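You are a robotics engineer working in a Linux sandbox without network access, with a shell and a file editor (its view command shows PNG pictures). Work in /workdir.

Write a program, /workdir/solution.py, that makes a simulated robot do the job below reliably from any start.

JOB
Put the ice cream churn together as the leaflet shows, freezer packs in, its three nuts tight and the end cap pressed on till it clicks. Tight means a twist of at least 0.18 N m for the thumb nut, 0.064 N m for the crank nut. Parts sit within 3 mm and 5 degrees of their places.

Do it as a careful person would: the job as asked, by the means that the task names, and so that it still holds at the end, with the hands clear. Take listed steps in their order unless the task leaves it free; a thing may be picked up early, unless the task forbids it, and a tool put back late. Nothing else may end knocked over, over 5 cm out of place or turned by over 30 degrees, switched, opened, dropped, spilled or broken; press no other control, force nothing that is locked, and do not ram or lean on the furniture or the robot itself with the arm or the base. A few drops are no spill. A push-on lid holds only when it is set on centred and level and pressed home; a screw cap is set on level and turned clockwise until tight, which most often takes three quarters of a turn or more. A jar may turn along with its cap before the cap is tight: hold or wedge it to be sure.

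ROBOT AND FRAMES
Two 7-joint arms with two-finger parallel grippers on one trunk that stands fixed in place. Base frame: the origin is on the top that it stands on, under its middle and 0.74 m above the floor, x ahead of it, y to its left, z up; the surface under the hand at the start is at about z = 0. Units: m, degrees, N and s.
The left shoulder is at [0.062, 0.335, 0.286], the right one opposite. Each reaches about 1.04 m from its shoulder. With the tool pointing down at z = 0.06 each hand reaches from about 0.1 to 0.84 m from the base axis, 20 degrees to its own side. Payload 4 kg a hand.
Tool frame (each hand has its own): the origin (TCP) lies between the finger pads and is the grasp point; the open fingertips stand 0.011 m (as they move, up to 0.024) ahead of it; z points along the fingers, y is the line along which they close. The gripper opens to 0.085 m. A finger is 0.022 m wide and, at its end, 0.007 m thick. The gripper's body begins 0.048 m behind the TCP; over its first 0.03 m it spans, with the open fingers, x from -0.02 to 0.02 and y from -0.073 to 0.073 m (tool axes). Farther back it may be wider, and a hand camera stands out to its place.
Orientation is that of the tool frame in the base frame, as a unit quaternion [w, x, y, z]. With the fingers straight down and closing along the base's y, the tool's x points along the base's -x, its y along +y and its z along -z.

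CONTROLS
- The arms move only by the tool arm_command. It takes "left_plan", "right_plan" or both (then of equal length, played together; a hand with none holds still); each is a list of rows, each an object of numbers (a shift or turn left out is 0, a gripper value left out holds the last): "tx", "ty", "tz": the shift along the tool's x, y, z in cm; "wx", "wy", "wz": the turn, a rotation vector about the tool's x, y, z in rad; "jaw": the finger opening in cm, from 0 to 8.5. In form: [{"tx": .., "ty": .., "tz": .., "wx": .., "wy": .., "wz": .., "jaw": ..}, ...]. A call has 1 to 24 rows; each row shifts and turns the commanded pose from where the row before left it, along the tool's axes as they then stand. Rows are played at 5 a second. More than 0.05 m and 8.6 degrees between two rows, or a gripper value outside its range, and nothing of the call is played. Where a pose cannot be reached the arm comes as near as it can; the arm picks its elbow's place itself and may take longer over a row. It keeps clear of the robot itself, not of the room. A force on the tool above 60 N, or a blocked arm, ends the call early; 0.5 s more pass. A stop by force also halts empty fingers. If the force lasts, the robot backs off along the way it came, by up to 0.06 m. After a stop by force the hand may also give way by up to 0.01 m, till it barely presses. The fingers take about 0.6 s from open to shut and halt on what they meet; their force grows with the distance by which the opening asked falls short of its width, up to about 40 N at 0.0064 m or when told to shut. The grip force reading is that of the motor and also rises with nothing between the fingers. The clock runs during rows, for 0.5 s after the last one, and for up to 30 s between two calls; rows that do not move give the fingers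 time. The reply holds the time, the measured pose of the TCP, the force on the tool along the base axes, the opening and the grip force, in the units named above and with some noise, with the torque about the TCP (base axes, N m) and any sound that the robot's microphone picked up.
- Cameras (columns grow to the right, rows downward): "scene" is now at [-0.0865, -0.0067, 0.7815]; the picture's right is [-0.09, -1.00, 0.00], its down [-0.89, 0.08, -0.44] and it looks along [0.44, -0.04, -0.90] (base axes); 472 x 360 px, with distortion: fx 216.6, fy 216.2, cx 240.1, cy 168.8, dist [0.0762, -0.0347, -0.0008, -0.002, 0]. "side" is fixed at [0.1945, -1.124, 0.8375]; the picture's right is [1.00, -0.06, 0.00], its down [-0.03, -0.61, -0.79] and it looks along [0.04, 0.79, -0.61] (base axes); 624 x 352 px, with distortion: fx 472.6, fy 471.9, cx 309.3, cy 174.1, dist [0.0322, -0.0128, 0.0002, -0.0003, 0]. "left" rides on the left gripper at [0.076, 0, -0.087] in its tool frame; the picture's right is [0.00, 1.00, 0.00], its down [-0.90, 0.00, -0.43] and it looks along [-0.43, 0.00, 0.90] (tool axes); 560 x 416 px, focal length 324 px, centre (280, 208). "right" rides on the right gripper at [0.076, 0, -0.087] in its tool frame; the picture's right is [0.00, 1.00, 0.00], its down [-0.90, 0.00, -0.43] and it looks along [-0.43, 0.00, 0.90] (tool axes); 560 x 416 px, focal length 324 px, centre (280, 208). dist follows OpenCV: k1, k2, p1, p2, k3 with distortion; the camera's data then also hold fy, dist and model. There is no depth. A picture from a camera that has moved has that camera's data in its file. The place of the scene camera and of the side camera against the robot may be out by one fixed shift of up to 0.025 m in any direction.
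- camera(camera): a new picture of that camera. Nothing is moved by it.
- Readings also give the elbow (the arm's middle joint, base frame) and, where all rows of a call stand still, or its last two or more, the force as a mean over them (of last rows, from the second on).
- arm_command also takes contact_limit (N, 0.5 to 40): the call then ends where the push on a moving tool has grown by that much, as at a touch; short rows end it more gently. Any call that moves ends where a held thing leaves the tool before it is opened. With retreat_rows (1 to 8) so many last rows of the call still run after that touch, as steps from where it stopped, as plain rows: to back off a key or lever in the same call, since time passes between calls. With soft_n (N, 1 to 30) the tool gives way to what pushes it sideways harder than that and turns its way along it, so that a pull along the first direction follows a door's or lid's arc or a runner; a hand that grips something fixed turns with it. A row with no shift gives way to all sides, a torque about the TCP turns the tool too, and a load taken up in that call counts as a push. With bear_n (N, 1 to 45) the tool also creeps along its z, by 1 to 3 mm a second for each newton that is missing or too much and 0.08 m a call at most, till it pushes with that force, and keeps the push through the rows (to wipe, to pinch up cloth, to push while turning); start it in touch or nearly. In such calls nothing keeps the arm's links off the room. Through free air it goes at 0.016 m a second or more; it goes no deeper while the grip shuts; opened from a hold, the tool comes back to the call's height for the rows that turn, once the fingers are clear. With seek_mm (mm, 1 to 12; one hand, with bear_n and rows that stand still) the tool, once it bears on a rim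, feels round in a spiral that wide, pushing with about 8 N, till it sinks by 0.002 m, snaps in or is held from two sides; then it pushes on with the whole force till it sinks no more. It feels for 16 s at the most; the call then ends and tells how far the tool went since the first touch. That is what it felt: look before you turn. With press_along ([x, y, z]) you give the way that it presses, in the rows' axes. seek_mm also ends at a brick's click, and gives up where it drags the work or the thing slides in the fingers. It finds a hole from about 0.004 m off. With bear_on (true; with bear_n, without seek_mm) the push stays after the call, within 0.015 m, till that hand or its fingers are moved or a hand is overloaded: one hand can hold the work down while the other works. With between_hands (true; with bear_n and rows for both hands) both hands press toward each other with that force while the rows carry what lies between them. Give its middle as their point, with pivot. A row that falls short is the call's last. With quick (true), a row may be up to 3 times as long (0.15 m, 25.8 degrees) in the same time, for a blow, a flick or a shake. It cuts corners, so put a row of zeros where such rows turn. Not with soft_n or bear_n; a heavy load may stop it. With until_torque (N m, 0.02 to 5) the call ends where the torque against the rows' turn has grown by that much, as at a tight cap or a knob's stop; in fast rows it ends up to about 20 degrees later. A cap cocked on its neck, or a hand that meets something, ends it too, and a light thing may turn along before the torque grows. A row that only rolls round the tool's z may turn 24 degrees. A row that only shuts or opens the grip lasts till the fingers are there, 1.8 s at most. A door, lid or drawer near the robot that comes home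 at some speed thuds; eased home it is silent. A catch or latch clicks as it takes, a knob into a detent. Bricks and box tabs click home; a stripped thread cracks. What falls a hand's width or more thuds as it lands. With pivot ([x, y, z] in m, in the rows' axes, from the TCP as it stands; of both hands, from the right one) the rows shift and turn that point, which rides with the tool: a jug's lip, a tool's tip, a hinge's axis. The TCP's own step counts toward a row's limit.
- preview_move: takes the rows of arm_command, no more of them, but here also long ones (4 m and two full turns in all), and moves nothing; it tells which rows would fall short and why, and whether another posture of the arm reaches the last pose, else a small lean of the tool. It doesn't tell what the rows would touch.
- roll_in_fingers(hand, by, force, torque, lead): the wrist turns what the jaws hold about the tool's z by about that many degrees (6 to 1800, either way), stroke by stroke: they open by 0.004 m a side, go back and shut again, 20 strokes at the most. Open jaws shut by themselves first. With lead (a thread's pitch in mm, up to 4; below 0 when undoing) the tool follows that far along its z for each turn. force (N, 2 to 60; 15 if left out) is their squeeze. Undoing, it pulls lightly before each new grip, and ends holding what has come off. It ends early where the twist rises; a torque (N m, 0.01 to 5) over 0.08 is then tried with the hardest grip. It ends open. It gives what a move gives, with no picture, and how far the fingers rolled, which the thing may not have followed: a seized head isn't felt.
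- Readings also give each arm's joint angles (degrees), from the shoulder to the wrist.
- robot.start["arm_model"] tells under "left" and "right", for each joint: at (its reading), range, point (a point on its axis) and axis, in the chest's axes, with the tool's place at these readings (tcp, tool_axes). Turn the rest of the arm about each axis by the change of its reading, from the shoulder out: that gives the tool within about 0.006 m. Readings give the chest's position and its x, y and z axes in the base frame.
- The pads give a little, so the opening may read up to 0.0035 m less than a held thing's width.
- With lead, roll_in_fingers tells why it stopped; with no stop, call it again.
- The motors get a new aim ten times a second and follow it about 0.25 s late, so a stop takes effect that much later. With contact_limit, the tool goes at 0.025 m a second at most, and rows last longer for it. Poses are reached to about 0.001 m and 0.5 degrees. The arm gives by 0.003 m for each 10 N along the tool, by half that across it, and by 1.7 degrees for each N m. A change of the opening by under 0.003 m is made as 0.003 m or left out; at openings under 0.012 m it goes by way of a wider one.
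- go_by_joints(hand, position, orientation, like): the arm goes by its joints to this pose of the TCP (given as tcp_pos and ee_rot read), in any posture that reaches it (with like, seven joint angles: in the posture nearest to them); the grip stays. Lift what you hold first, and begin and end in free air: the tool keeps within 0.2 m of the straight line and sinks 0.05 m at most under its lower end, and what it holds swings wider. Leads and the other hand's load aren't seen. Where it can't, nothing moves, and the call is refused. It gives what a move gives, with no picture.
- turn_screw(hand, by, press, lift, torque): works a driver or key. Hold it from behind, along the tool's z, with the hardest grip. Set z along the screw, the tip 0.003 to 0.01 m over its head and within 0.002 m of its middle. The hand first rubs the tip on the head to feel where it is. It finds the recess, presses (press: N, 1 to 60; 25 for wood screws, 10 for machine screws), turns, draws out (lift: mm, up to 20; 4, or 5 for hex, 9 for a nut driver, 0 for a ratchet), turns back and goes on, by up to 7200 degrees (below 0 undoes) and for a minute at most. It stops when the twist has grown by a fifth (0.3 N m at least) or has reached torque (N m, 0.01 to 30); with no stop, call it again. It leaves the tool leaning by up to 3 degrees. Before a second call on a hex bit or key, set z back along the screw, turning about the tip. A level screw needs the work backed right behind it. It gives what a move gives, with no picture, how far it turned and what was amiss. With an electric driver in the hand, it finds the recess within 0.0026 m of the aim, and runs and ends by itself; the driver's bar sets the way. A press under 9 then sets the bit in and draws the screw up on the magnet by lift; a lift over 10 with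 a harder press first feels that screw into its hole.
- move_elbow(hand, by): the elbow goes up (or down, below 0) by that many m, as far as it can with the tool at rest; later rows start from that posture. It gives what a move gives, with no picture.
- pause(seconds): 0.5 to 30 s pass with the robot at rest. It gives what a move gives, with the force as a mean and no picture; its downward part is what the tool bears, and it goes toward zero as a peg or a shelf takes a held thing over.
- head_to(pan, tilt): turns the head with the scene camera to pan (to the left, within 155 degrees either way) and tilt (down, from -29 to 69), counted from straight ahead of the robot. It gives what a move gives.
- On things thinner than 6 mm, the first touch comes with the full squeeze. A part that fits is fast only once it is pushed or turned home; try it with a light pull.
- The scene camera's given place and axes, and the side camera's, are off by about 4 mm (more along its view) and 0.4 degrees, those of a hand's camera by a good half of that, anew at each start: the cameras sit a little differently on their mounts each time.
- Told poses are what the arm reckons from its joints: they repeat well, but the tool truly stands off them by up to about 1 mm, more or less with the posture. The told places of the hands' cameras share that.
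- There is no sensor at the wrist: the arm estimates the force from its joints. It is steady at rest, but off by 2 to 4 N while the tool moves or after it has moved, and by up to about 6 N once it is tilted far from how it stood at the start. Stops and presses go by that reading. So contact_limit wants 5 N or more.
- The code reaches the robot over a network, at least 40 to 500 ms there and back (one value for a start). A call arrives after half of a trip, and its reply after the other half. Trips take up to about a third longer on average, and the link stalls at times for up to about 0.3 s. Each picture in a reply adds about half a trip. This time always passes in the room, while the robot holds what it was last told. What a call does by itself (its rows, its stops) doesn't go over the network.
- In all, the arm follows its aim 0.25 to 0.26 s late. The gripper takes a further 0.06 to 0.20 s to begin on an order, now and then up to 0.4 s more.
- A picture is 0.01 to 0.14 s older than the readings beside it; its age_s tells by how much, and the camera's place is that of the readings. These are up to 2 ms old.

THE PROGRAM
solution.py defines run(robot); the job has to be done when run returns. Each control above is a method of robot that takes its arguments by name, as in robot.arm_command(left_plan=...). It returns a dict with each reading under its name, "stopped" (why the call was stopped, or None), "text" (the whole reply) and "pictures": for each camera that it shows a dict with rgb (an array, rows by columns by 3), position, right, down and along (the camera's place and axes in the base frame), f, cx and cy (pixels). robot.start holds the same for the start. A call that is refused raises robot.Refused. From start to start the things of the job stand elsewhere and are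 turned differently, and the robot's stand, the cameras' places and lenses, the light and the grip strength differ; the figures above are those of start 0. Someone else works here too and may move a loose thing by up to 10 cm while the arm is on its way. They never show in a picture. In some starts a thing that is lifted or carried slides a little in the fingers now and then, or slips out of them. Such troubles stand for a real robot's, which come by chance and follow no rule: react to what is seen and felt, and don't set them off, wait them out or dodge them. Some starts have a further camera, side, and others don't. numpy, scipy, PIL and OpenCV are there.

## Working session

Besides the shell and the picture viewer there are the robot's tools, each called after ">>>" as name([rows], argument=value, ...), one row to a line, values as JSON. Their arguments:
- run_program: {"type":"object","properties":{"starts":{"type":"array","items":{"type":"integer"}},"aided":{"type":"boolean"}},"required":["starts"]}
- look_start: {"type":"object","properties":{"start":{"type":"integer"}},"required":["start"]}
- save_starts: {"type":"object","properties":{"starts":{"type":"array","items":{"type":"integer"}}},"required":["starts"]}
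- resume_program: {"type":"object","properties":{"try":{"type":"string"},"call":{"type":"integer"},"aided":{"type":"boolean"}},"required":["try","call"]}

Start 0 reads:
time: 0.0
left_tcp_pos: [0.3683, 0.0739, 0.3798]
left_ee_rot: [0.0, 0.0, 1.0, 0.0]
left_wrist_force: [0.0, 0.0, 0.0]
left_torque: [0.0, 0.0, 0.0]
left_width: 0.0853
left_finger_force: 0.0
left_joint angles: [23.7, 13.1, -20.9, 79.1, 4.7, 88.6, 135.8]
left_elbow: [0.1481, 0.2979, 0.696]
right_tcp_pos: [0.4848, -0.2454, 0.3118]
right_ee_rot: [0.001, 0.0, 1.0, 0.0]
right_wrist_force: [0.0, 0.0, 0.0]
right_torque: [0.0, 0.0, 0.0]
right_width: 0.0853
right_finger_force: 0.1
right_joint angles: [-28.1, 29.5, -63.9, 83.4, 26.5, 83.3, 144.2]
right_elbow: [0.2341, -0.433, 0.655]
chest position: [0.0002, 0.0001, 0.2858]
chest axes: [[1.0, 0.0004, 0.0], [-0.0004, 1.0, 0.0], [0.0, 0.0, 1.0]]
head pan, tilt: [-5.2, 63.8]
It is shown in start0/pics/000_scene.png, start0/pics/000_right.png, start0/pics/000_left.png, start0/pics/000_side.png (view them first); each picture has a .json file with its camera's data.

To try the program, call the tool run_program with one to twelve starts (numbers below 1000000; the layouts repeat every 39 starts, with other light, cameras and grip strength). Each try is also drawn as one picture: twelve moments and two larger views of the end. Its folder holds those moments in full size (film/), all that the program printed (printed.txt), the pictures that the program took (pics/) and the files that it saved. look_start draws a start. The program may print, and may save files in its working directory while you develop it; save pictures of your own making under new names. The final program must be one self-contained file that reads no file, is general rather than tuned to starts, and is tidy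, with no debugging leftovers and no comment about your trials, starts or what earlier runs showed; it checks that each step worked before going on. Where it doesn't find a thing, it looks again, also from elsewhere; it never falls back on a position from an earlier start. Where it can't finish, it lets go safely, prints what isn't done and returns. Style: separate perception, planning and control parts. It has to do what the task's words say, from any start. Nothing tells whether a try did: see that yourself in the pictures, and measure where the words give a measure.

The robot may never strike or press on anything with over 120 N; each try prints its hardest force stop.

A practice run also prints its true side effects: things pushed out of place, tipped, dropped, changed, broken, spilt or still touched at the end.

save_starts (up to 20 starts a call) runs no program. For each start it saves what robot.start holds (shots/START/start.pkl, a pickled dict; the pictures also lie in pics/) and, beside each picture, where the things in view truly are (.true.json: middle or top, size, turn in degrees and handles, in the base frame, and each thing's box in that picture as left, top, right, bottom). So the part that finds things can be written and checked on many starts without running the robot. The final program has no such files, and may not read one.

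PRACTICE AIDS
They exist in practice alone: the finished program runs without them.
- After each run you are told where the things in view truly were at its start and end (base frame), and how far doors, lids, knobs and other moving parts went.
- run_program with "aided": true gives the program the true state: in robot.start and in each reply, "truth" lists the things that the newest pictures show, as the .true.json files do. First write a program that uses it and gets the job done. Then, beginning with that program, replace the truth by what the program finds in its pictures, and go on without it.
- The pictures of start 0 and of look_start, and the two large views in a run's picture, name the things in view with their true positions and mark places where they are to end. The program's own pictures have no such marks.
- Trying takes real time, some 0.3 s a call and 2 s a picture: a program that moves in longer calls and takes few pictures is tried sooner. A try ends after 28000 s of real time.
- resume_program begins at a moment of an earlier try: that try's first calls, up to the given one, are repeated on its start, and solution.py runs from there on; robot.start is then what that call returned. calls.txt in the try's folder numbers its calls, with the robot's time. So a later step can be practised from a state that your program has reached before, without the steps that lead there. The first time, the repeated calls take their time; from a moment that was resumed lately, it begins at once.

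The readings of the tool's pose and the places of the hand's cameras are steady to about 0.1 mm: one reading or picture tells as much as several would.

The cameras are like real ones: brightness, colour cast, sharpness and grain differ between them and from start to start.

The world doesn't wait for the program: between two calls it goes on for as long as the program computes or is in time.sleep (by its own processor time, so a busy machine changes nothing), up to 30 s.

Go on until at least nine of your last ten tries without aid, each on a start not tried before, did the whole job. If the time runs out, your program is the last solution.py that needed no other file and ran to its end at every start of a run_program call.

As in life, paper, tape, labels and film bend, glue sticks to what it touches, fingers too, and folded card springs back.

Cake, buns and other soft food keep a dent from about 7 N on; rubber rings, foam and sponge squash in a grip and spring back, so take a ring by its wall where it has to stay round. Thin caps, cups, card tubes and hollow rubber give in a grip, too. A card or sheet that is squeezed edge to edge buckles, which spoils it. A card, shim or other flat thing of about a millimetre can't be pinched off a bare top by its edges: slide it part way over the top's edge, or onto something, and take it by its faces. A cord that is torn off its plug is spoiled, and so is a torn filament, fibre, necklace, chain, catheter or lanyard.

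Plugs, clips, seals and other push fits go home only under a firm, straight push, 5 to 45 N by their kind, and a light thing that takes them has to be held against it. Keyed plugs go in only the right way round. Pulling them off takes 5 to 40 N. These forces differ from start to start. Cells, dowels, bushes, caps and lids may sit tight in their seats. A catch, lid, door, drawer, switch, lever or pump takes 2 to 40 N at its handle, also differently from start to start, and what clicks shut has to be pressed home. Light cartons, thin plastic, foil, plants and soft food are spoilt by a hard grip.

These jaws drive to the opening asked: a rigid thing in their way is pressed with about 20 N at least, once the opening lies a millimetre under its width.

```bash
cd /workdir; ls -laR . | head -50; cat start0/pics/*.json; nproc; free -g; python -c "import cv2, scipy, numpy; print(cv2.__version__, scipy.__version__, numpy.__version__)"
```

```text
.:
total 16
drwxr-xr-x  4 agent agent 4096 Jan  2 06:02 .
drwxr-xr-x 22 root  root  4096 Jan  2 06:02 ..
drwxr-xr-x  2 agent agent 4096 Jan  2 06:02 pics
drwxr-xr-x  3 agent agent 4096 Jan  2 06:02 start0

./pics:
total 8
drwxr-xr-x 2 agent agent 4096 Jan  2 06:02 .
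drwxr-xr-x 4 agent agent 4096 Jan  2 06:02 ..

./start0:
total 12
drwxr-xr-x 3 agent agent 4096 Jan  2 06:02 .
drwxr-xr-x 4 agent agent 4096 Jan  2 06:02 ..
drwxr-xr-x 2 agent agent 4096 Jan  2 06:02 pics

./start0/pics:
total 1356
drwxr-xr-x 2 agent agent   4096 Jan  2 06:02 .
drwxr-xr-x 3 agent agent   4096 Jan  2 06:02 ..
-rw-r--r-- 1 agent agent    194 Jan  1  1970 000_left.json
-rw-r--r-- 1 agent agent 363402 Jan  1  1970 000_left.png
-rw-r--r-- 1 agent agent    195 Jan  1  1970 000_right.json
-rw-r--r-- 1 agent agent 329745 Jan  1  1970 000_right.png
-rw-r--r-- 1 agent agent    280 Jan  1  1970 000_scene.json
-rw-r--r-- 1 agent agent 283980 Jan  1  1970 000_scene.png
-rw-r--r-- 1 agent agent    277 Jan  1  1970 000_side.json
-rw-r--r-- 1 agent agent 380523 Jan  1  1970 000_side.png
{"position": [0.2935, 0.0754, 0.4668], "right": [0.0014, 1.0, 0.0012], "down": [0.9022, -0.0018, 0.4313], "along": [0.4313, 0.0005, -0.9022], "f": 324.5, "cx": 280.0, "cy": 208.0, "age_s": 0.11}{"position": [0.408, -0.2444, 0.3982], "right": [0.0008, 1.0, 0.0014], "down": [0.9018, -0.0014, 0.4321], "along": [0.4321, 0.0009, -0.9018], "f": 324.5, "cx": 280.0, "cy": 208.0, "age_s": 0.124}{"position": [-0.0865, -0.0067, 0.7815], "right": [-0.0904, -0.9959, 0.0], "down": [-0.8936, 0.0811, -0.4414], "along": [0.4396, -0.0399, -0.8973], "f": 216.6, "cx": 240.1, "cy": 168.8, "fy": 216.2, "dist": [0.0762, -0.0347, -0.0008, -0.002, 0], "model": "radial", "age_s": 0.123}{"position": [0.1945, -1.124, 0.8375], "right": [0.9984, -0.0565, 0.0], "down": [-0.0347, -0.6129, -0.7894], "along": [0.0446, 0.7881, -0.6139], "f": 472.6, "cx": 309.3, "cy": 174.1, "fy": 471.9, "dist": [0.0322, -0.0128, 0.0002, -0.0003, 0], "model": "radial", "age_s": 0.131}2
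               total        used        free      shared  buff/cache   available
Mem:               3           0           3           0           0           3
Swap:              0           0           0
4.12.0 1.16.1 2.3.5
```

View /workdir/start0/pics/000_scene.png

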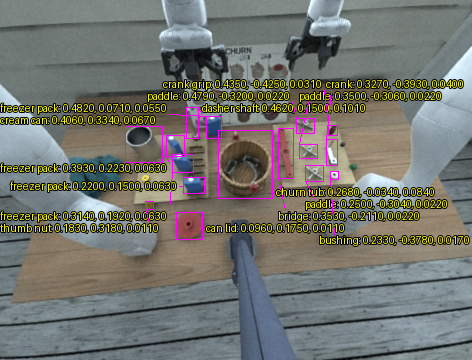

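View /workdir/start0/pics/000_right.png

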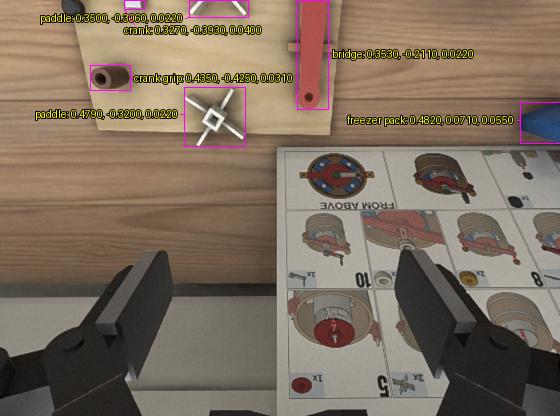

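View /workdir/start0/pics/000_left.png

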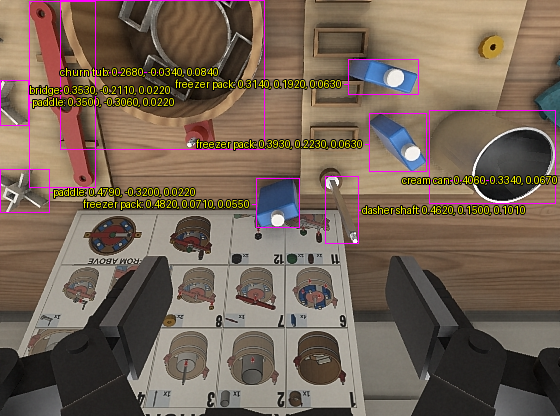

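View /workdir/start0/pics/000_side.png

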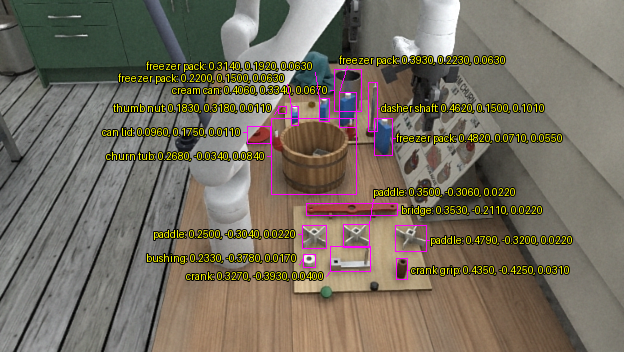

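>>> save_starts(starts=[0,1,2,3,4,5,6,7,8,9,10,11,12,13,14,15,16,17,18,19])

```text
shots/0: start.pkl, pics/000_scene.true.json, pics/000_right.true.json, pics/000_left.true.json, pics/000_side.true.json
shots/1: start.pkl, pics/000_scene.true.json, pics/000_right.true.json, pics/000_left.true.json, pics/000_side.true.json
shots/2: start.pkl, pics/000_scene.true.json, pics/000_right.true.json, pics/000_left.true.json, pics/000_side.true.json
shots/3: start.pkl, pics/000_scene.true.json, pics/000_right.true.json, pics/000_left.true.json, pics/000_side.true.json
shots/4: start.pkl, pics/000_scene.true.json, pics/000_right.true.json, pics/000_left.true.json, pics/000_side.true.json
shots/5: start.pkl, pics/000_scene.true.json, pics/000_right.true.json, pics/000_left.true.json, pics/000_side.true.json
shots/6: start.pkl, pics/000_scene.true.json, pics/000_right.true.json, pics/000_left.true.json, pics/000_side.true.json
shots/7: start.pkl, pics/000_scene.true.json, pics/000_right.true.json, pics/000_left.true.json, pics/000_side.true.json
shots/8: start.pkl, pics/000_scene.true.json, pics/000_right.true.json, pics/000_left.true.json, pics/000_side.true.json
shots/9: start.pkl, pics/000_scene.true.json, pics/000_right.true.json, pics/000_left.true.json, pics/000_side.true.json
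shots/10: start.pkl, pics/000_scene.true.json, pics/000_right.true.json, pics/000_left.true.json, pics/000_side.true.json
shots/11: start.pkl, pics/000_scene.true.json, pics/000_right.true.json, pics/000_left.true.json, pics/000_side.true.json
shots/12: start.pkl, pics/000_scene.true.json, pics/000_right.true.json, pics/000_left.true.json, pics/000_side.true.json
shots/13: start.pkl, pics/000_scene.true.json, pics/000_right.true.json, pics/000_left.true.json, pics/000_side.true.json
shots/14: start.pkl, pics/000_scene.true.json, pics/000_right.true.json, pics/000_left.true.json, pics/000_side.true.json
shots/15: start.pkl, pics/000_scene.true.json, pics/000_right.true.json, pics/000_left.true.json, pics/000_side.true.json
shots/16: start.pkl, pics/000_scene.true.json, pics/000_right.true.json, pics/000_left.true.json, pics/000_side.true.json
shots/17: start.pkl, pics/000_scene.true.json, pics/000_right.true.json, pics/000_left.true.json, pics/000_side.true.json
shots/18: start.pkl, pics/000_scene.true.json, pics/000_right.true.json, pics/000_left.true.json, pics/000_side.true.json
shots/19: start.pkl, pics/000_scene.true.json, pics/000_right.true.json, pics/000_left.true.json, pics/000_side.true.json
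```

>>> look_start(start=1)

```text
time: 0.0
left_tcp_pos: [0.4489, 0.4924, 0.3597]
left_ee_rot: [0.0, 0.0, 1.0, 0.0]
left_wrist_force: [0.0, 0.0, 0.0]
left_torque: [0.0, 0.0, 0.0]
left_width: 0.0853
left_finger_force: 0.0
left_joint angles: [-0.7, 15.6, 30.6, 80.2, -7.9, 86.3, -149.2]
left_elbow: [0.176, 0.3379, 0.6901]
right_tcp_pos: [0.3763, -0.0033, 0.3575]
right_ee_rot: [0.0, 0.0, 1.0, 0.001]
right_wrist_force: [0.0, 0.0, 0.0]
right_torque: [0.0, 0.0, 0.0]
right_width: 0.0853
right_finger_force: 0.0
right_joint angles: [46.3, 19.5, 0.8, 73.3, -0.3, 87.1, 134.5]
right_elbow: [0.161, -0.232, 0.6821]
chest position: [-0.0, 0.0, 0.2857]
chest axes: [[1.0, 0.0, 0.0], [0.0, 1.0, 0.0], [0.0, 0.0, 1.0]]
head pan, tilt: [6.1, 63.5]
pictures: runs/002_start1/pics/000_scene.png, runs/002_start1/pics/000_right.png, runs/002_start1/pics/000_left.png, runs/002_start1/pics/000_side.png
```

```bash
cd /workdir; cat shots/0/pics/000_scene.true.json; echo; python - <<'E'
import pickle
d=pickle.load(open('shots/0/start.pkl','rb'))
for k,v in d.items():
    if k=='pictures':
        for c,p in v.items(): print(c,{kk:(vv if kk!='rgb' else vv.shape) for kk,vv in p.items()})
    else: print(k,repr(v))
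E
ls shots/0/pics
```

```text
{"time_s": 0.0, "things": [{"name": "churn tub", "centre": [0.268, -0.034, 0.084], "size": [0.232, 0.183, 0.168], "yaw": 13.0, "tilt": 0, "foot_top_z": [0.0, 0.168], "box": [218, 130, 272, 198]}, {"name": "cream can", "centre": [0.406, 0.334, 0.067], "size": [0.088, 0.088, 0.118], "yaw": -37.0, "tilt": 0, "foot_top_z": [0.008, 0.126], "box": [125, 126, 162, 162]}, {"name": "dasher shaft", "centre": [0.462, 0.15, 0.101], "size": [0.02, 0.02, 0.18], "yaw": -90.0, "tilt": 0, "foot_top_z": [0.011, 0.191], "box": [186, 107, 198, 138]}, {"name": "paddle", "centre": [0.25, -0.304, 0.022], "size": [0.076, 0.076, 0.028], "yaw": -46.0, "tilt": 0, "foot_top_z": [0.008, 0.036], "box": [305, 165, 323, 181]}, {"name": "paddle", "centre": [0.35, -0.306, 0.022], "size": [0.076, 0.076, 0.028], "yaw": -46.0, "tilt": 0, "foot_top_z": [0.008, 0.036], "box": [299, 144, 317, 158]}, {"name": "paddle", "centre": [0.479, -0.32, 0.022], "size": [0.076, 0.076, 0.028], "yaw": 144.0, "tilt": 0, "foot_top_z": [0.008, 0.036], "box": [296, 118, 314, 133]}, {"name": "can lid", "centre": [0.096, 0.175, 0.011], "size": [0.092, 0.092, 0.022], "yaw": -76.0, "tilt": 0, "foot_top_z": [0.0, 0.022], "box": [176, 212, 202, 239]}, {"name": "freezer pack", "centre": [0.22, 0.15, 0.063], "size": [0.054, 0.021, 0.11], "yaw": -90.0, "tilt": 0, "foot_top_z": [0.008, 0.118], "box": [183, 177, 204, 193]}, {"name": "freezer pack", "centre": [0.393, 0.223, 0.063], "size": [0.054, 0.021, 0.11], "yaw": 39.0, "tilt": 0, "foot_top_z": [0.008, 0.118], "box": [166, 135, 184, 156]}, {"name": "freezer pack", "centre": [0.314, 0.192, 0.063], "size": [0.054, 0.021, 0.11], "yaw": -105.0, "tilt": 0, "foot_top_z": [0.008, 0.118], "box": [172, 154, 193, 172]}, {"name": "freezer pack", "centre": [0.482, 0.071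, 0.055], "size": [0.054, 0.021, 0.11], "yaw": 110.0, "tilt": 0, "foot_top_z": [0.0, 0.11], "box": [206, 116, 221, 138]}, {"name": "bridge", "centre": [0.353, -0.211, 0.022], "size": [0.234, 0.038, 0.008], "yaw": -1.0, "tilt": 0, "foot_top_z": [0.018, 0.026], "box": [278, 128, 293, 178]}, {"name": "bushing", "centre": [0.233, -0.378, 0.017], "size": [0.028, 0.028, 0.018], "yaw": -91.0, "tilt": 0, "foot_top_z": [0.008, 0.026], "box": [330, 171, 338, 179]}, {"name": "crank", "centre": [0.327, -0.393, 0.04], "size": [0.089, 0.022, 0.064], "yaw": -1.0, "tilt": 0, "foot_top_z": [0.008, 0.072], "box": [326, 139, 337, 165]}, {"name": "crank grip", "centre": [0.435, -0.425, 0.031], "size": [0.024, 0.023, 0.045], "yaw": 34.0, "tilt": 0, "foot_top_z": [0.008, 0.053], "box": [328, 125, 337, 135]}, {"name": "thumb nut", "centre": [0.183, 0.318, 0.011], "size": [0.026, 0.026, 0.014], "yaw": 58.0, "tilt": 45, "foot_top_z": [-0.007, 0.029], "box": [145, 201, 153, 209]}]}
stopped None
text 'time: 0.0\nleft_tcp_pos: [0.3683, 0.0739, 0.3798]\nleft_ee_rot: [0.0, 0.0, 1.0, 0.0]\nleft_wrist_force: [0.0, 0.0, 0.0]\nleft_torque: [0.0, 0.0, 0.0]\nleft_width: 0.0853\nleft_finger_force: 0.0\nleft_joint angles: [23.7, 13.1, -20.9, 79.1, 4.7, 88.6, 135.8]\nleft_elbow: [0.1481, 0.2979, 0.696]\nright_tcp_pos: [0.4848, -0.2454, 0.3118]\nright_ee_rot: [0.001, 0.0, 1.0, 0.0]\nright_wrist_force: [0.0, 0.0, 0.0]\nright_torque: [0.0, 0.0, 0.0]\nright_width: 0.0853\nright_finger_force: 0.1\nright_joint angles: [-28.1, 29.5, -63.9, 83.4, 26.5, 83.3, 144.2]\nright_elbow: [0.2341, -0.433, 0.655]\nchest position: [0.0002, 0.0001, 0.2858]\nchest axes: [[1.0, 0.0004, 0.0], [-0.0004, 1.0, 0.0], [0.0, 0.0, 1.0]]\nhead pan, tilt: [-5.2, 63.8]'
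time 0.0
left_tcp_pos [0.3683, 0.0739, 0.3798]
left_ee_rot [0.0, 0.0, 1.0, 0.0]
left_wrist_force [0.0, 0.0, 0.0]
left_torque [0.0, 0.0, 0.0]
left_width 0.0853
left_finger_force 0.0
left_joint angles [23.7, 13.1, -20.9, 79.1, 4.7, 88.6, 135.8]
left_elbow [0.1481, 0.2979, 0.696]
right_tcp_pos [0.4848, -0.2454, 0.3118]
right_ee_rot [0.001, 0.0, 1.0, 0.0]
right_wrist_force [0.0, 0.0, 0.0]
right_torque [0.0, 0.0, 0.0]
right_width 0.0853
right_finger_force 0.1
right_joint angles [-28.1, 29.5, -63.9, 83.4, 26.5, 83.3, 144.2]
right_elbow [0.2341, -0.433, 0.655]
chest position [0.0002, 0.0001, 0.2858]
chest axes [[1.0, 0.0004, 0.0], [-0.0004, 1.0, 0.0], [0.0, 0.0, 1.0]]
head pan, tilt [-5.2, 63.8]
scene {'position': array([-0.0865, -0.0067,  0.7815]), 'right': array([-0.0904, -0.9959,  0.    ]), 'down': array([-0.8936,  0.0811, -0.4414]), 'along': array([ 0.4396, -0.0399, -0.8973]), 'f': 216.6, 'cx': 240.1, 'cy': 168.8, 'fy': 216.2, 'dist': array([ 0.0762, -0.0347, -0.0008, -0.002 ,  0.    ]), 'model': 'radial', 'age_s': 0.123, 'rgb': (360, 472, 3)}
right {'position': array([ 0.408 , -0.2444,  0.3982]), 'right': array([8.0e-04, 1.0e+00, 1.4e-03]), 'down': array([ 0.9018, -0.0014,  0.4321]), 'along': array([ 4.321e-01,  9.000e-04, -9.018e-01]), 'f': 324.5, 'cx': 280.0, 'cy': 208.0, 'age_s': 0.124, 'rgb': (416, 560, 3)}
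left {'position': array([0.2935, 0.0754, 0.4668]), 'right': array([0.0014, 1.    , 0.0012]), 'down': array([ 0.9022, -0.0018,  0.4313]), 'along': array([ 4.313e-01,  5.000e-04, -9.022e-01]), 'f': 324.5, 'cx': 280.0, 'cy': 208.0, 'age_s': 0.11, 'rgb': (416, 560, 3)}
side {'position': array([ 0.1945, -1.124 ,  0.8375]), 'right': array([ 0.9984, -0.0565,  0.    ]), 'down': array([-0.0347, -0.6129, -0.7894]), 'along': array([ 0.0446,  0.7881, -0.6139]), 'f': 472.6, 'cx': 309.3, 'cy': 174.1, 'fy': 471.9, 'dist': array([ 0.0322, -0.0128,  0.0002, -0.0003,  0.    ]), 'model': 'radial', 'age_s': 0.131, 'rgb': (352, 624, 3)}
arm_model {'left': {'at': [23.67, 13.12, -20.94, 79.06, 4.67, 88.62, 135.84], 'range': [[-175.0, 175.0], [-126.0, 126.0], [-175.0, 175.0], [2.0, 145.0], [-175.0, 175.0], [-117.0, 117.0], [-175.0, 175.0]], 'point': [[0.06, 0.33, -0.1283], [0.0622, 0.3349, 0.0], [0.1085, 0.3216, 0.2049], [0.1478, 0.2978, 0.4103], [0.2927, 0.148, 0.406], [0.3685, 0.074, 0.4035], [0.3685, 0.0738, 0.236]], 'axis': [[0.0, 0.0, -1.0], [0.4015, 0.9159, 0.0], [0.2079, -0.0912, 0.9739], [0.6938, 0.7156, -0.0811], [0.7165, -0.6972, -0.0233], [0.6974, 0.7167, 0.0003], [0.0007, -0.0003, -1.0]], 'slides': [False, False, False, False, False, False, False], 'tcp': [0.3686, 0.0738, 0.094], 'tool_axes': [[-1.0, 0.001, -0.0007], [0.001, 1.0, -0.0003], [0.0007, -0.0003, -1.0]]}, 'right': {'at': [-28.14, 29.51, -63.91, 83.37, 26.48, 83.34, 144.21], 'range': [[-175.0, 175.0], [-126.0, 126.0], [-175.0, 175.0], [2.0, 145.0], [-175.0, 175.0], [-117.0, 117.0], [-175.0, 175.0]], 'point': [[0.06, -0.33, -0.1283], [0.0575, -0.3347, 0.0], [0.1458, -0.3892, 0.1831], [0.2341, -0.4333, 0.369], [0.3991, -0.3074, 0.3479], [0.4844, -0.2458, 0.3358], [0.4845, -0.2456, 0.1683]], 'axis': [[0.0, 0.0, 1.0], [0.4716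, 0.8818, 0.0], [-0.4344, 0.2323, -0.8703], [-0.4819, 0.7564, 0.4424], [-0.8061, -0.5806, 0.1147], [-0.5845, 0.8114, -0.0006], [-0.0014, -0.0003, 1.0]], 'slides': [False, False, False, False, False, False, False], 'tcp': [0.4847, -0.2456, 0.0263], 'tool_axes': [[-1.0, 0.0003, -0.0014], [0.0003, 1.0, 0.0003], [0.0014, 0.0003, -1.0]]}}
000_left.json
000_left.png
000_left.true.json
000_right.json
000_right.png
000_right.true.json
000_scene.json
000_scene.png
000_scene.true.json
000_side.json
000_side.png
000_side.true.json
```

>>> save_starts(starts=[20,21,22,23,24,25,26,27,28,29,30,31,32,33,34,35,36,37,38])

```text
shots/20: start.pkl, pics/000_scene.true.json, pics/000_right.true.json, pics/000_left.true.json, pics/000_side.true.json
shots/21: start.pkl, pics/000_scene.true.json, pics/000_right.true.json, pics/000_left.true.json, pics/000_side.true.json
shots/22: start.pkl, pics/000_scene.true.json, pics/000_right.true.json, pics/000_left.true.json, pics/000_side.true.json
shots/23: start.pkl, pics/000_scene.true.json, pics/000_right.true.json, pics/000_left.true.json, pics/000_side.true.json
shots/24: start.pkl, pics/000_scene.true.json, pics/000_right.true.json, pics/000_left.true.json, pics/000_side.true.json
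shots/25: start.pkl, pics/000_scene.true.json, pics/000_right.true.json, pics/000_left.true.json, pics/000_side.true.json
shots/26: start.pkl, pics/000_scene.true.json, pics/000_right.true.json, pics/000_left.true.json, pics/000_side.true.json
shots/27: start.pkl, pics/000_scene.true.json, pics/000_right.true.json, pics/000_left.true.json, pics/000_side.true.json
shots/28: start.pkl, pics/000_scene.true.json, pics/000_right.true.json, pics/000_left.true.json, pics/000_side.true.json
shots/29: start.pkl, pics/000_scene.true.json, pics/000_right.true.json, pics/000_left.true.json, pics/000_side.true.json
shots/30: start.pkl, pics/000_scene.true.json, pics/000_right.true.json, pics/000_left.true.json, pics/000_side.true.json
shots/31: start.pkl, pics/000_scene.true.json, pics/000_right.true.json, pics/000_left.true.json, pics/000_side.true.json
shots/32: start.pkl, pics/000_scene.true.json, pics/000_right.true.json, pics/000_left.true.json, pics/000_side.true.json
shots/33: start.pkl, pics/000_scene.true.json, pics/000_right.true.json, pics/000_left.true.json, pics/000_side.true.json
shots/34: start.pkl, pics/000_scene.true.json, pics/000_right.true.json, pics/000_left.true.json, pics/000_side.true.json
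shots/35: start.pkl, pics/000_scene.true.json, pics/000_right.true.json, pics/000_left.true.json, pics/000_side.true.json
shots/36: start.pkl, pics/000_scene.true.json, pics/000_right.true.json, pics/000_left.true.json, pics/000_side.true.json
shots/37: start.pkl, pics/000_scene.true.json, pics/000_right.true.json, pics/000_left.true.json, pics/000_side.true.json
shots/38: start.pkl, pics/000_scene.true.json, pics/000_right.true.json, pics/000_left.true.json, pics/000_side.true.json
```

```bash
cd /workdir; mkdir -p tmp; python - <<'E'
from PIL import Image, ImageDraw
import numpy as np
for g in range(4):
    W=Image.new('RGB',(4*472,3*300))
    for i in range(12):
        s=g*12+i
        if s>38: break
        im=Image.open(f'shots/{s}/pics/000_scene.png').convert('RGB')
        im=im.crop((60,50,412,274)).resize((472,300),Image.LANCZOS)
        ImageDraw.Draw(im).text((3,3),str(s),fill=(255,255,0))
        W.paste(im,((i%4)*472,(i//4)*300))
    W.save(f'tmp/scenes{g}.png')
E
```

```text
(no output)
```

View /workdir/tmp/scenes0.png

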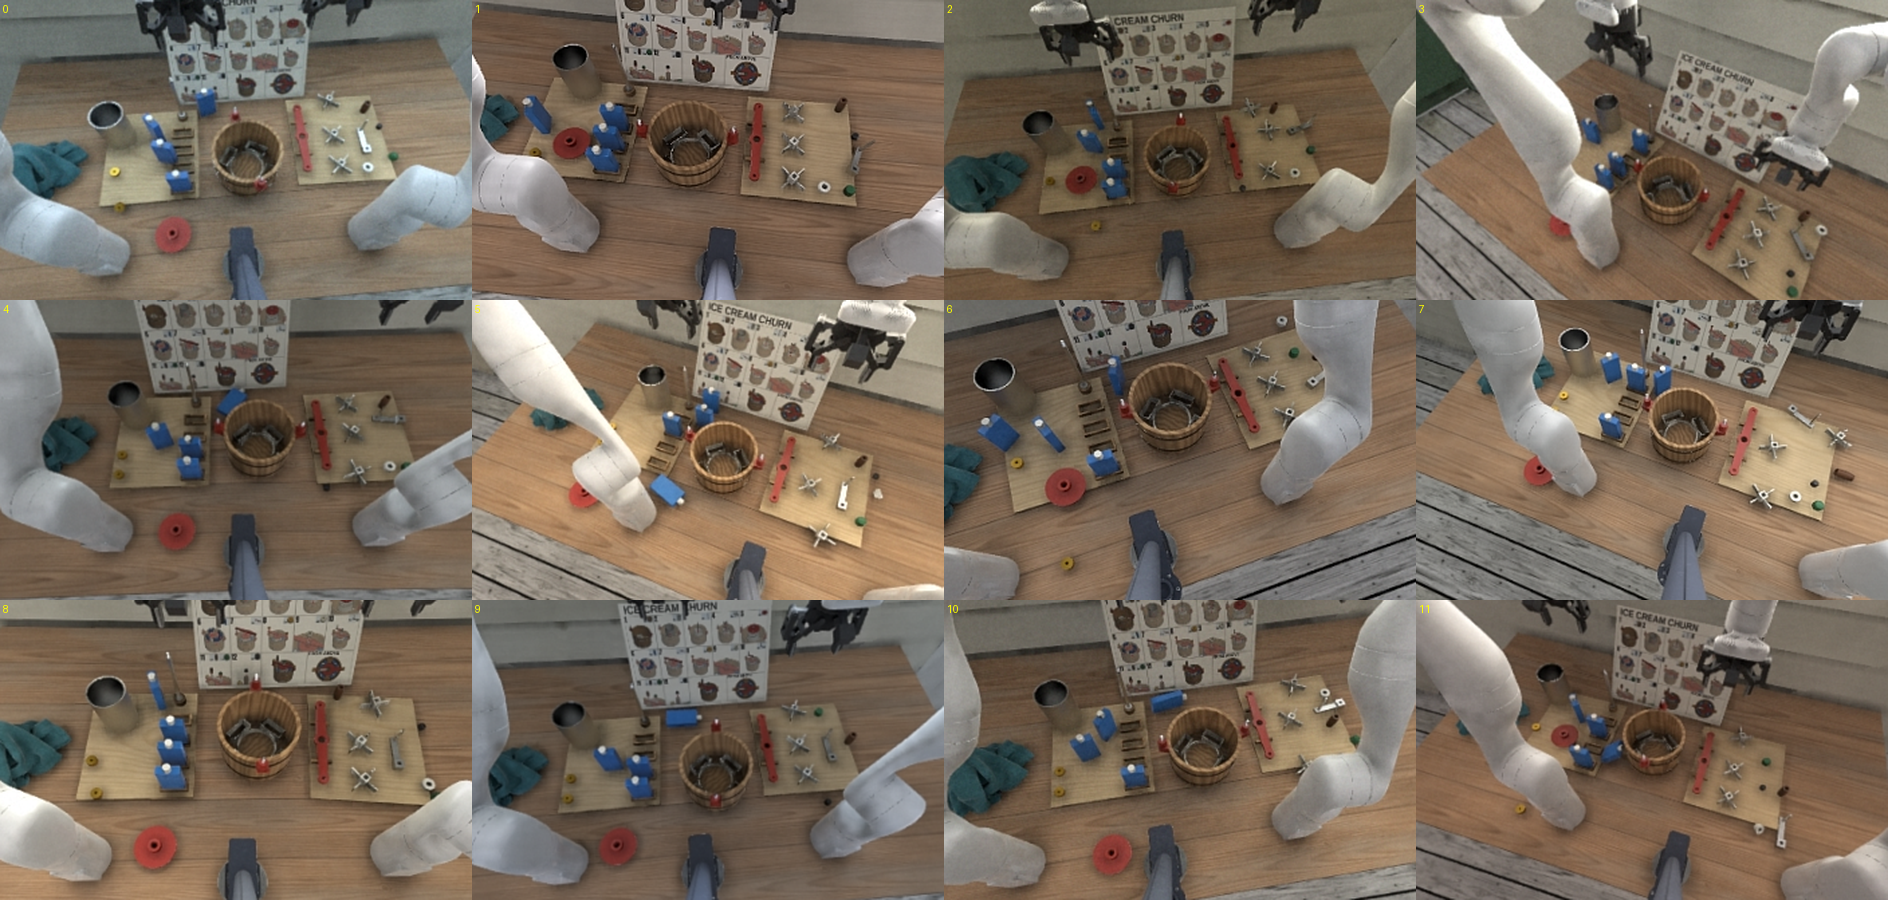

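```bash
cd /workdir; python - <<'E'
import json,glob,collections
allt={}
for s in range(39):
    T={}
    for f in glob.glob(f'shots/{s}/pics/*.true.json'):
        for t in json.load(open(f))['things']:
            T[(t['name'],tuple(t['centre']))]=t
    allt[s]=list(T.values())
names=collections.defaultdict(list)
for s,ts in allt.items():
    for t in ts: names[t['name']].append((s,t))
for n,l in names.items():
    print('==',n,len(l), set(k for s,t in l for k in t), set(tuple(t['size']) for s,t in l))
    if n in('churn tub','cream can','dasher shaft','bridge','can lid'):
        print(' ; '.join(f"{s}:{t['centre'][0]:.3f},{t['centre'][1]:.3f},{t['centre'][2]:.3f} y{t['yaw']:.0f}"+(f" t{t['tilt']}" if t['tilt'] else '') for s,t in l))
import pickle; pickle.dump(allt,open('tmp/allt.pkl','wb'))
E
```

```text
== churn tub 39 {'size', 'foot_top_z', 'centre', 'tilt', 'yaw', 'name', 'box'} {(0.232, 0.183, 0.168)}
0:0.268,-0.034,0.084 y13 ; 1:0.278,0.102,0.084 y-89 ; 2:0.280,-0.034,0.084 y-12 ; 3:0.294,0.260,0.084 y-83 ; 4:0.288,-0.046,0.084 y-94 ; 5:0.280,0.158,0.084 y-93 ; 6:0.300,-0.136,0.084 y-89 ; 7:0.289,0.110,0.084 y-90 ; 8:0.322,-0.040,0.084 y2 ; 9:0.247,-0.052,0.084 y174 ; 10:0.270,-0.137,0.084 y-87 ; 11:0.329,0.150,0.084 y-177 ; 12:0.293,0.154,0.084 y-87 ; 13:0.268,-0.044,0.084 y-163 ; 14:0.298,0.058,0.084 y-88 ; 15:0.244,0.166,0.084 y177 ; 16:0.275,0.255,0.084 y12 ; 17:0.242,0.064,0.084 y171 ; 18:0.294,-0.123,0.084 y-172 ; 19:0.314,0.271,0.084 y-4 ; 20:0.327,-0.038,0.084 y95 ; 21:0.299,-0.034,0.084 y-93 ; 22:0.272,-0.037,0.084 y-91 ; 23:0.314,-0.029,0.084 y174 ; 24:0.338,0.258,0.084 y-176 ; 25:0.293,-0.132,0.084 y-91 ; 26:0.280,-0.141,0.084 y-172 ; 27:0.282,0.256,0.084 y-95 ; 28:0.292,-0.043,0.084 y-92 ; 29:0.253,-0.060,0.084 y-4 ; 30:0.275,-0.045,0.084 y-91 ; 31:0.331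,-0.038,0.084 y-90 ; 32:0.294,-0.132,0.084 y-92 ; 33:0.292,0.155,0.084 y-93 ; 34:0.273,-0.045,0.084 y-91 ; 35:0.255,0.199,0.084 y-91 ; 36:0.274,-0.032,0.084 y-90 ; 37:0.280,0.055,0.084 y-85 ; 38:0.271,-0.042,0.084 y-84
== cream can 39 {'size', 'foot_top_z', 'centre', 'tilt', 'yaw', 'name', 'box'} {(0.088, 0.088, 0.118)}
0:0.406,0.334,0.067 y-37 ; 1:0.466,0.427,0.067 y151 ; 2:0.424,0.351,0.067 y-93 ; 3:0.441,0.626,0.067 y-156 ; 4:0.403,0.312,0.067 y-80 ; 5:0.452,0.465,0.067 y164 ; 6:0.478,0.220,0.067 y-165 ; 7:0.415,0.500,0.067 y94 ; 8:0.410,0.309,0.067 y29 ; 9:0.426,0.330,0.067 y-55 ; 10:0.461,0.235,0.067 y-4 ; 11:0.457,0.555,0.067 y94 ; 12:0.489,0.528,0.067 y11 ; 13:0.394,0.302,0.067 y19 ; 14:0.394,0.443,0.067 y172 ; 15:0.399,0.491,0.067 y178 ; 16:0.434,0.548,0.067 y74 ; 17:0.376,0.402,0.067 y-159 ; 18:0.453,0.233,0.067 y17 ; 19:0.412,0.639,0.067 y-133 ; 20:0.435,0.338,0.067 y31 ; 21:0.501,0.285,0.066 y-2 t11 ; 22:0.454,0.253,0.067 y70 ; 23:0.430,0.305,0.067 y156 ; 24:0.457,0.559,0.067 y-71 ; 25:0.481,0.220,0.067 y143 ; 26:0.428,0.211,0.067 y80 ; 27:0.473,0.595,0.067 y125 ; 28:0.486,0.272,0.067 y-120 ; 29:0.383,0.317,0.067 y20 ; 30:0.476,0.348,0.067 y-150 ; 31:0.466,0.350,0.067 y102 ; 32:0.384,0.250,0.067 y-85 ; 33:0.371,0.455,0.067 y-178 ; 34:0.455,0.314,0.067 y-54 ; 35:0.365,0.582,0.067 y19 ; 36:0.397,0.355,0.067 y-13 ; 37:0.402,0.427,0.067 y102 ; 38:0.391,0.317,0.067 y171
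== dasher shaft 39 {'size', 'foot_top_z', 'centre', 'tilt', 'yaw', 'name', 'box'} {(0.02, 0.02, 0.18)}
0:0.462,0.150,0.101 y-90 ; 1:0.462,0.300,0.101 y-90 ; 2:0.462,0.150,0.101 y-90 ; 3:0.466,0.451,0.101 y-92 ; 4:0.452,0.138,0.101 y-90 ; 5:0.462,0.350,0.101 y-90 ; 6:0.462,0.050,0.101 y-90 ; 7:0.462,0.300,0.101 y-90 ; 8:0.464,0.160,0.101 y-90 ; 9:0.462,0.150,0.101 y-90 ; 10:0.462,0.050,0.101 y-90 ; 11:0.462,0.350,0.101 y-90 ; 12:0.474,0.358,0.101 y-88 ; 13:0.462,0.150,0.101 y-90 ; 14:0.462,0.250,0.101 y-90 ; 15:0.412,0.350,0.101 y-90 ; 16:0.462,0.450,0.101 y-90 ; 17:0.449,0.250,0.101 y-90 ; 18:0.430,0.051,0.101 y-92 ; 19:0.469,0.453,0.101 y-89 ; 20:0.451,0.167,0.101 y-87 ; 21:0.462,0.150,0.101 y-90 ; 22:0.462,0.150,0.101 y-90 ; 23:0.462,0.150,0.101 y-90 ; 24:0.447,0.450,0.101 y-87 ; 25:0.462,0.050,0.101 y-90 ; 26:0.448,0.036,0.101 y-91 ; 27:0.462,0.450,0.101 y-90 ; 28:0.462,0.150,0.101 y-90 ; 29:0.471,0.163,0.101 y-88 ; 30:0.462,0.150,0.101 y-90 ; 31:0.462,0.150,0.101 y-90 ; 32:0.462,0.050,0.101 y-90 ; 33:0.462,0.350,0.101 y-90 ; 34:0.459,0.148,0.101 y-92 ; 35:0.412,0.400,0.101 y-90 ; 36:0.462,0.150,0.101 y-90 ; 37:0.462,0.250,0.101 y-90 ; 38:0.461,0.152,0.101 y-88
== paddle 117 {'size', 'foot_top_z', 'centre', 'tilt', 'yaw', 'name', 'box'} {(0.076, 0.076, 0.028)}
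== can lid 38 {'size', 'foot_top_z', 'centre', 'tilt', 'yaw', 'name', 'box'} {(0.092, 0.092, 0.022)}
0:0.096,0.175,0.011 y-76 ; 1:0.280,0.410,0.019 y-90 ; 2:0.280,0.260,0.019 y-90 ; 3:0.061,0.479,0.011 y137 ; 4:0.058,0.170,0.011 y-119 ; 5:0.060,0.506,0.011 y-99 ; 6:0.212,0.152,0.019 y-14 ; 7:0.043,0.443,0.011 y93 ; 8:0.080,0.191,0.011 y-91 ; 9:0.088,0.211,0.011 y160 ; 10:0.048,0.126,0.011 y-75 ; 11:0.300,0.461,0.019 y93 ; 12:0.288,0.462,0.019 y-88 ; 13:0.271,0.247,0.019 y8 ; 14:0.280,0.360,0.019 y-90 ; 15:0.171,0.453,0.019 y-86 ; 17:0.252,0.369,0.019 y-7 ; 18:0.267,0.164,0.019 y176 ; 19:0.038,0.498,0.011 y57 ; 20:0.263,0.266,0.019 y-87 ; 21:0.172,0.245,0.017 y104 t8 ; 22:0.243,0.262,0.019 y19 ; 23:0.026,0.177,0.011 y-99 ; 24:0.259,0.549,0.019 y-87 ; 25:0.220,0.160,0.019 y-148 ; 26:0.268,0.148,0.019 y-91 ; 27:0.084,0.513,0.011 y56 ; 28:0.240,0.238,0.019 y-90 ; 29:0.247,0.261,0.019 y-135 ; 30:0.280,0.260,0.019 y-90 ; 31:0.057,0.181,0.011 y113 ; 32:0.109,0.189,0.011 y73 ; 33:0.245,0.454,0.019 y-154 ; 34:0.297,0.263,0.019 y135 ; 35:-0.004,0.481,0.011 y-167 ; 36:0.284,0.246,0.019 y89 ; 37:0.241,0.368,0.019 y102 ; 38:0.179,0.240,0.018 y-163 t10
== freezer pack 156 {'size', 'foot_top_z', 'centre', 'tilt', 'yaw', 'name', 'box'} {(0.054, 0.021, 0.11)}
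== bridge 39 {'size', 'foot_top_z', 'centre', 'tilt', 'yaw', 'name', 'box'} {(0.234, 0.038, 0.008)}
0:0.353,-0.211,0.022 y-1 ; 1:0.340,-0.065,0.022 y0 ; 2:0.340,-0.215,0.022 y0 ; 3:0.340,0.085,0.022 y0 ; 4:0.332,-0.233,0.022 y2 ; 5:0.340,-0.015,0.022 y0 ; 6:0.315,-0.321,0.022 y1 ; 7:0.340,-0.065,0.022 y0 ; 8:0.336,-0.203,0.022 y-4 ; 9:0.340,-0.215,0.022 y0 ; 10:0.348,-0.323,0.022 y1 ; 11:0.340,-0.015,0.022 y0 ; 12:0.340,-0.015,0.022 y0 ; 13:0.327,-0.230,0.022 y0 ; 14:0.320,-0.114,0.022 y0 ; 15:0.290,-0.015,0.022 y0 ; 16:0.340,0.085,0.022 y0 ; 17:0.340,-0.115,0.022 y0 ; 18:0.325,-0.278,0.022 y0 ; 19:0.314,0.112,0.022 y1 ; 20:0.340,-0.215,0.022 y0 ; 21:0.340,-0.215,0.022 y0 ; 22:0.290,-0.243,0.022 y16 ; 23:0.337,-0.217,0.022 y0 ; 24:0.340,0.085,0.022 y0 ; 25:0.341,-0.314,0.022 y-3 ; 26:0.340,-0.315,0.022 y0 ; 27:0.302,0.063,0.022 y9 ; 28:0.334,-0.225,0.022 y-3 ; 29:0.340,-0.215,0.022 y0 ; 30:0.340,-0.215,0.022 y0 ; 31:0.340,-0.215,0.022 y0 ; 32:0.340,-0.315,0.022 y0 ; 33:0.340,-0.015,0.022 y0 ; 34:0.340,-0.215,0.022 y0 ; 35:0.303,0.036,0.022 y0 ; 36:0.340,-0.215,0.022 y0 ; 37:0.340,-0.115,0.022 y0 ; 38:0.340,-0.215,0.022 y0
== bushing 39 {'size', 'foot_top_z', 'centre', 'tilt', 'yaw', 'name'} {(0.028, 0.028, 0.018)}
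== crank 39 {'size', 'foot_top_z', 'centre', 'tilt', 'yaw', 'name'} {(0.089, 0.022, 0.064)}
== crank grip 39 {'size', 'foot_top_z', 'centre', 'tilt', 'yaw', 'name', 'box'} {(0.024, 0.023, 0.045)}
== thumb nut 40 {'size', 'foot_top_z', 'centre', 'tilt', 'yaw', 'name', 'box'} {(0.026, 0.026, 0.014)}
```

```bash
cd /workdir; python - <<'E'
import pickle,collections
allt=pickle.load(open('tmp/allt.pkl','rb'))
for n in ['freezer pack','paddle','bushing','crank','crank grip','thumb nut']:
    print('==',n)
    out=[]
    for s,ts in allt.items():
        l=[t for t in ts if t['name']==n]
        if n in ('freezer pack','paddle'):
            l=[t for t in l if t['tilt'] or t['centre'][2] not in (0.063,0.055,0.022)]
        if l: out.append(f"{s}:"+' | '.join(f"{t['centre'][0]:.3f},{t['centre'][1]:.3f},{t['centre'][2]:.3f} y{t['yaw']:.0f}"+(f" t{t['tilt']}" if t['tilt'] else '') for t in l))
    print(' ; '.join(out))
E
```

```text
== freezer pack
4:0.458,0.023,0.011 y-124 t90 ; 5:0.147,0.279,0.011 y-19 t90 ; 9:0.472,0.028,0.011 y-2 t90 ; 10:0.463,-0.072,0.027 y101 t90 ; 11:0.274,0.269,0.049 y-176 t41 ; 13:0.477,0.026,0.027 y-86 t90 ; 15:0.414,0.231,0.027 y80 t90 ; 17:0.453,0.127,0.011 y-173 t90 ; 22:0.163,0.162,0.059 y8 t11 | 0.409,0.031,0.011 y170 t90 ; 25:0.443,-0.067,0.027 y93 t90 ; 26:0.556,0.112,0.027 y167 t90 ; 28:0.421,0.044,0.011 y132 t90 ; 30:0.117,0.104,0.011 y104 t90 ; 31:0.450,0.046,0.011 y141 t90 ; 32:0.126,0.092,0.011 y58 t90 | 0.420,-0.053,0.011 y130 t90 ; 36:0.116,0.132,0.011 y-83 t90 | 0.566,0.266,0.027 y140 t90 ; 38:0.448,0.024,0.027 y95 t90
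== paddle
5:0.181,-0.160,0.021 y-106 t11 ; 10:0.194,-0.419,0.021 y-154 t12 ; 15:0.453,-0.107,0.020 y101 t9 ; 16:0.181,-0.026,0.021 y-83 t10 ; 17:0.179,-0.273,0.020 y5 t10 ; 20:0.503,-0.504,0.014 y156 ; 21:0.179,-0.304,0.020 y-140 t13 | 0.497,-0.361,0.021 y-81 t11 ; 22:0.425,-0.481,0.020 y-87 t9 ; 26:0.503,-0.421,0.020 y54 t12 ; 30:0.185,-0.328,0.021 y58 t13 ; 31:0.182,-0.317,0.021 y119 t12 ; 34:0.504,-0.425,0.019 y-48 t11 ; 37:0.468,-0.380,0.020 y-66 t12 ; 38:0.510,-0.339,0.019 y134 t10
== bushing
0:0.233,-0.378,0.017 y-91 ; 1:0.225,-0.235,0.017 y-90 ; 2:0.225,-0.385,0.017 y-90 ; 3:0.457,-0.156,0.017 y-155 ; 4:0.222,-0.407,0.017 y-88 ; 5:0.361,-0.288,0.012 y-125 t53 ; 6:0.502,-0.531,0.009 y170 ; 7:0.225,-0.235,0.017 y-90 ; 8:0.215,-0.438,0.017 y-178 ; 9:0.182,-0.487,0.014 y154 t90 ; 10:0.421,-0.547,0.017 y76 ; 11:0.177,-0.209,0.012 y143 t53 ; 12:0.239,-0.200,0.017 y38 ; 13:0.212,-0.400,0.017 y-90 ; 14:0.464,-0.379,0.009 y56 ; 15:0.175,-0.185,0.017 y-90 ; 16:0.192,0.102,0.017 y-19 ; 17:0.346,-0.355,0.017 y-100 ; 18:0.209,-0.447,0.017 y-90 ; 19:0.261,-0.122,0.017 y-29 ; 20:0.225,-0.385,0.017 y-90 ; 21:0.282,-0.330,0.017 y-118 ; 22:0.430,-0.399,0.017 y-176 ; 23:0.233,-0.432,0.017 y87 ; 24:0.173,-0.144,0.012 y-98 t53 ; 25:0.180,-0.294,0.012 y48 t53 ; 26:0.225,-0.485,0.017 y-90 ; 27:0.214,-0.123,0.017 y-81 ; 28:0.416,-0.352,0.017 y-32 ; 29:0.192,-0.205,0.017 y-77 ; 30:0.237,-0.445,0.017 y-84 ; 31:0.179,-0.478,0.009 y-163 ; 32:0.460,-0.530,0.017 y-143 ; 33:0.224,-0.247,0.017 y47 ; 34:0.327,-0.463,0.017 y-140 ; 35:0.188,-0.134,0.017 y-90 ; 36:0.225,-0.385,0.017 y-90 ; 37:0.235,-0.239,0.017 y91 ; 38:0.404,-0.474,0.012 y-132 t59
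== crank
0:0.327,-0.393,0.040 y-1 ; 1:0.312,-0.326,0.038 y-22 t18 ; 2:0.385,-0.453,0.040 y-72 ; 3:0.386,-0.121,0.040 y45 ; 4:0.379,-0.440,0.040 y82 ; 5:0.319,-0.197,0.040 y0 ; 6:0.296,-0.549,0.040 y-69 ; 7:0.481,-0.202,0.040 y-115 ; 8:0.302,-0.383,0.040 y-4 ; 9:0.319,-0.397,0.040 y0 ; 10:0.374,-0.546,0.040 y98 ; 11:0.187,-0.274,0.032 y-2 ; 12:0.229,-0.251,0.040 y-174 ; 13:0.306,-0.412,0.040 y0 ; 14:0.323,-0.376,0.032 y177 ; 15:0.324,-0.236,0.040 y90 ; 16:0.319,-0.097,0.040 y0 ; 17:0.319,-0.297,0.040 y0 ; 18:0.302,-0.460,0.040 y0 ; 19:0.368,-0.067,0.040 y176 ; 20:0.225,-0.461,0.040 y-75 ; 21:0.319,-0.397,0.040 y0 ; 22:0.319,-0.424,0.040 y16 ; 23:0.349,-0.428,0.040 y156 ; 24:0.264,-0.134,0.040 y98 ; 25:0.218,-0.547,0.040 y22 ; 26:0.319,-0.497,0.040 y0 ; 27:0.308,-0.120,0.040 y9 ; 28:0.302,-0.406,0.040 y-3 ; 29:0.511,-0.503,0.010 y37 t90 ; 30:0.319,-0.397,0.040 y0 ; 31:0.360,-0.404,0.040 y11 ; 32:0.319,-0.497,0.040 y0 ; 33:0.319,-0.197,0.040 y0 ; 34:0.319,-0.397,0.040 y0 ; 35:0.309,-0.198,0.040 y-82 ; 36:0.330,-0.429,0.040 y-130 ; 37:0.319,-0.297,0.040 y0 ; 38:0.319,-0.397,0.040 y0
== crank grip
0:0.435,-0.425,0.031 y34 ; 1:0.469,-0.286,0.031 y-90 ; 2:0.466,-0.382,0.031 y92 ; 3:0.468,-0.101,0.031 y69 ; 4:0.431,-0.434,0.031 y-47 ; 5:0.440,-0.225,0.031 y149 ; 6:0.360,-0.569,0.031 y31 ; 7:0.341,-0.348,0.011 y178 t95 ; 8:0.475,-0.262,0.031 y-154 ; 9:0.339,-0.463,0.031 y-161 ; 10:0.317,-0.530,0.031 y106 ; 11:0.305,-0.263,0.031 y88 ; 12:0.478,-0.213,0.031 y87 ; 13:0.353,-0.459,0.031 y133 ; 14:0.496,-0.320,0.023 y68 ; 15:0.261,-0.241,0.031 y62 ; 16:0.449,-0.112,0.031 y-61 ; 17:0.438,-0.316,0.031 y-151 ; 18:0.416,-0.500,0.031 y177 ; 19:0.499,-0.096,0.011 y-84 t95 ; 20:0.465,-0.401,0.031 y15 ; 21:0.197,-0.478,0.023 y126 ; 22:0.492,-0.431,0.031 y-176 ; 23:0.482,-0.250,0.031 y-107 ; 24:0.409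,-0.143,0.031 y-140 ; 25:0.420,-0.553,0.031 y-167 ; 26:0.451,-0.515,0.031 y-15 ; 27:0.462,-0.099,0.031 y117 ; 28:0.358,-0.474,0.031 y49 ; 29:0.177,-0.460,0.023 y165 ; 30:0.530,-0.443,0.011 y-95 t95 ; 31:0.304,-0.458,0.031 y6 ; 32:0.355,-0.543,0.031 y-44 ; 33:0.396,-0.258,0.031 y-79 ; 34:0.399,-0.418,0.031 y-179 ; 35:0.360,-0.183,0.031 y49 ; 36:0.428,-0.414,0.031 y135 ; 37:0.201,-0.378,0.023 y54 ; 38:0.531,-0.471,0.011 y98 t95
== thumb nut
0:0.183,0.318,0.011 y58 t45 ; 1:0.090,0.441,0.007 y93 ; 2:0.135,0.213,0.007 y-95 ; 3:0.220,0.659,0.015 y-166 ; 4:0.214,0.337,0.015 y-90 ; 5:0.225,0.550,0.015 y-90 ; 6:0.041,0.183,0.007 y159 ; 7:0.225,0.500,0.015 y-90 ; 8:0.202,0.335,0.015 y-14 ; 9:0.225,0.350,0.015 y-90 ; 10:0.225,0.250,0.015 y-90 ; 11:0.028,0.467,0.007 y22 ; 12:0.043,0.440,0.007 y46 ; 13:0.172,0.346,0.007 y-125 ; 14:0.225,0.450,0.015 y-90 ; 15:0.073,0.418,0.007 y8 ; 16:0.180,0.642,0.009 y145 t14 | 0.285,0.650,0.015 y-90 ; 17:0.212,0.450,0.015 y-90 ; 18:0.086,0.233,0.007 y18 ; 19:0.230,0.651,0.015 y-89 ; 20:0.108,0.187,0.007 y-156 ; 21:0.225,0.350,0.015 y-90 ; 22:0.028,0.205,0.007 y96 ; 23:0.177,0.350,0.007 y79 ; 24:0.199,0.635,0.015 y-87 ; 25:0.115,0.235,0.007 y-90 ; 26:0.076,0.169,0.007 y-25 ; 27:0.281,0.684,0.009 y33 t14 ; 28:0.086,0.223,0.007 y144 ; 29:0.226,0.354,0.015 y-88 ; 30:0.180,0.339,0.009 y-10 t14 ; 31:0.225,0.350,0.015 y-90 ; 32:0.225,0.250,0.015 y-90 ; 33:0.046,0.415,0.007 y178 ; 34:0.141,0.246,0.007 y13 ; 35:0.126,0.590,0.007 y83 ; 36:0.173,0.277,0.007 y92 ; 37:0.225,0.450,0.015 y-90 ; 38:0.190,0.342,0.015 y20
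```

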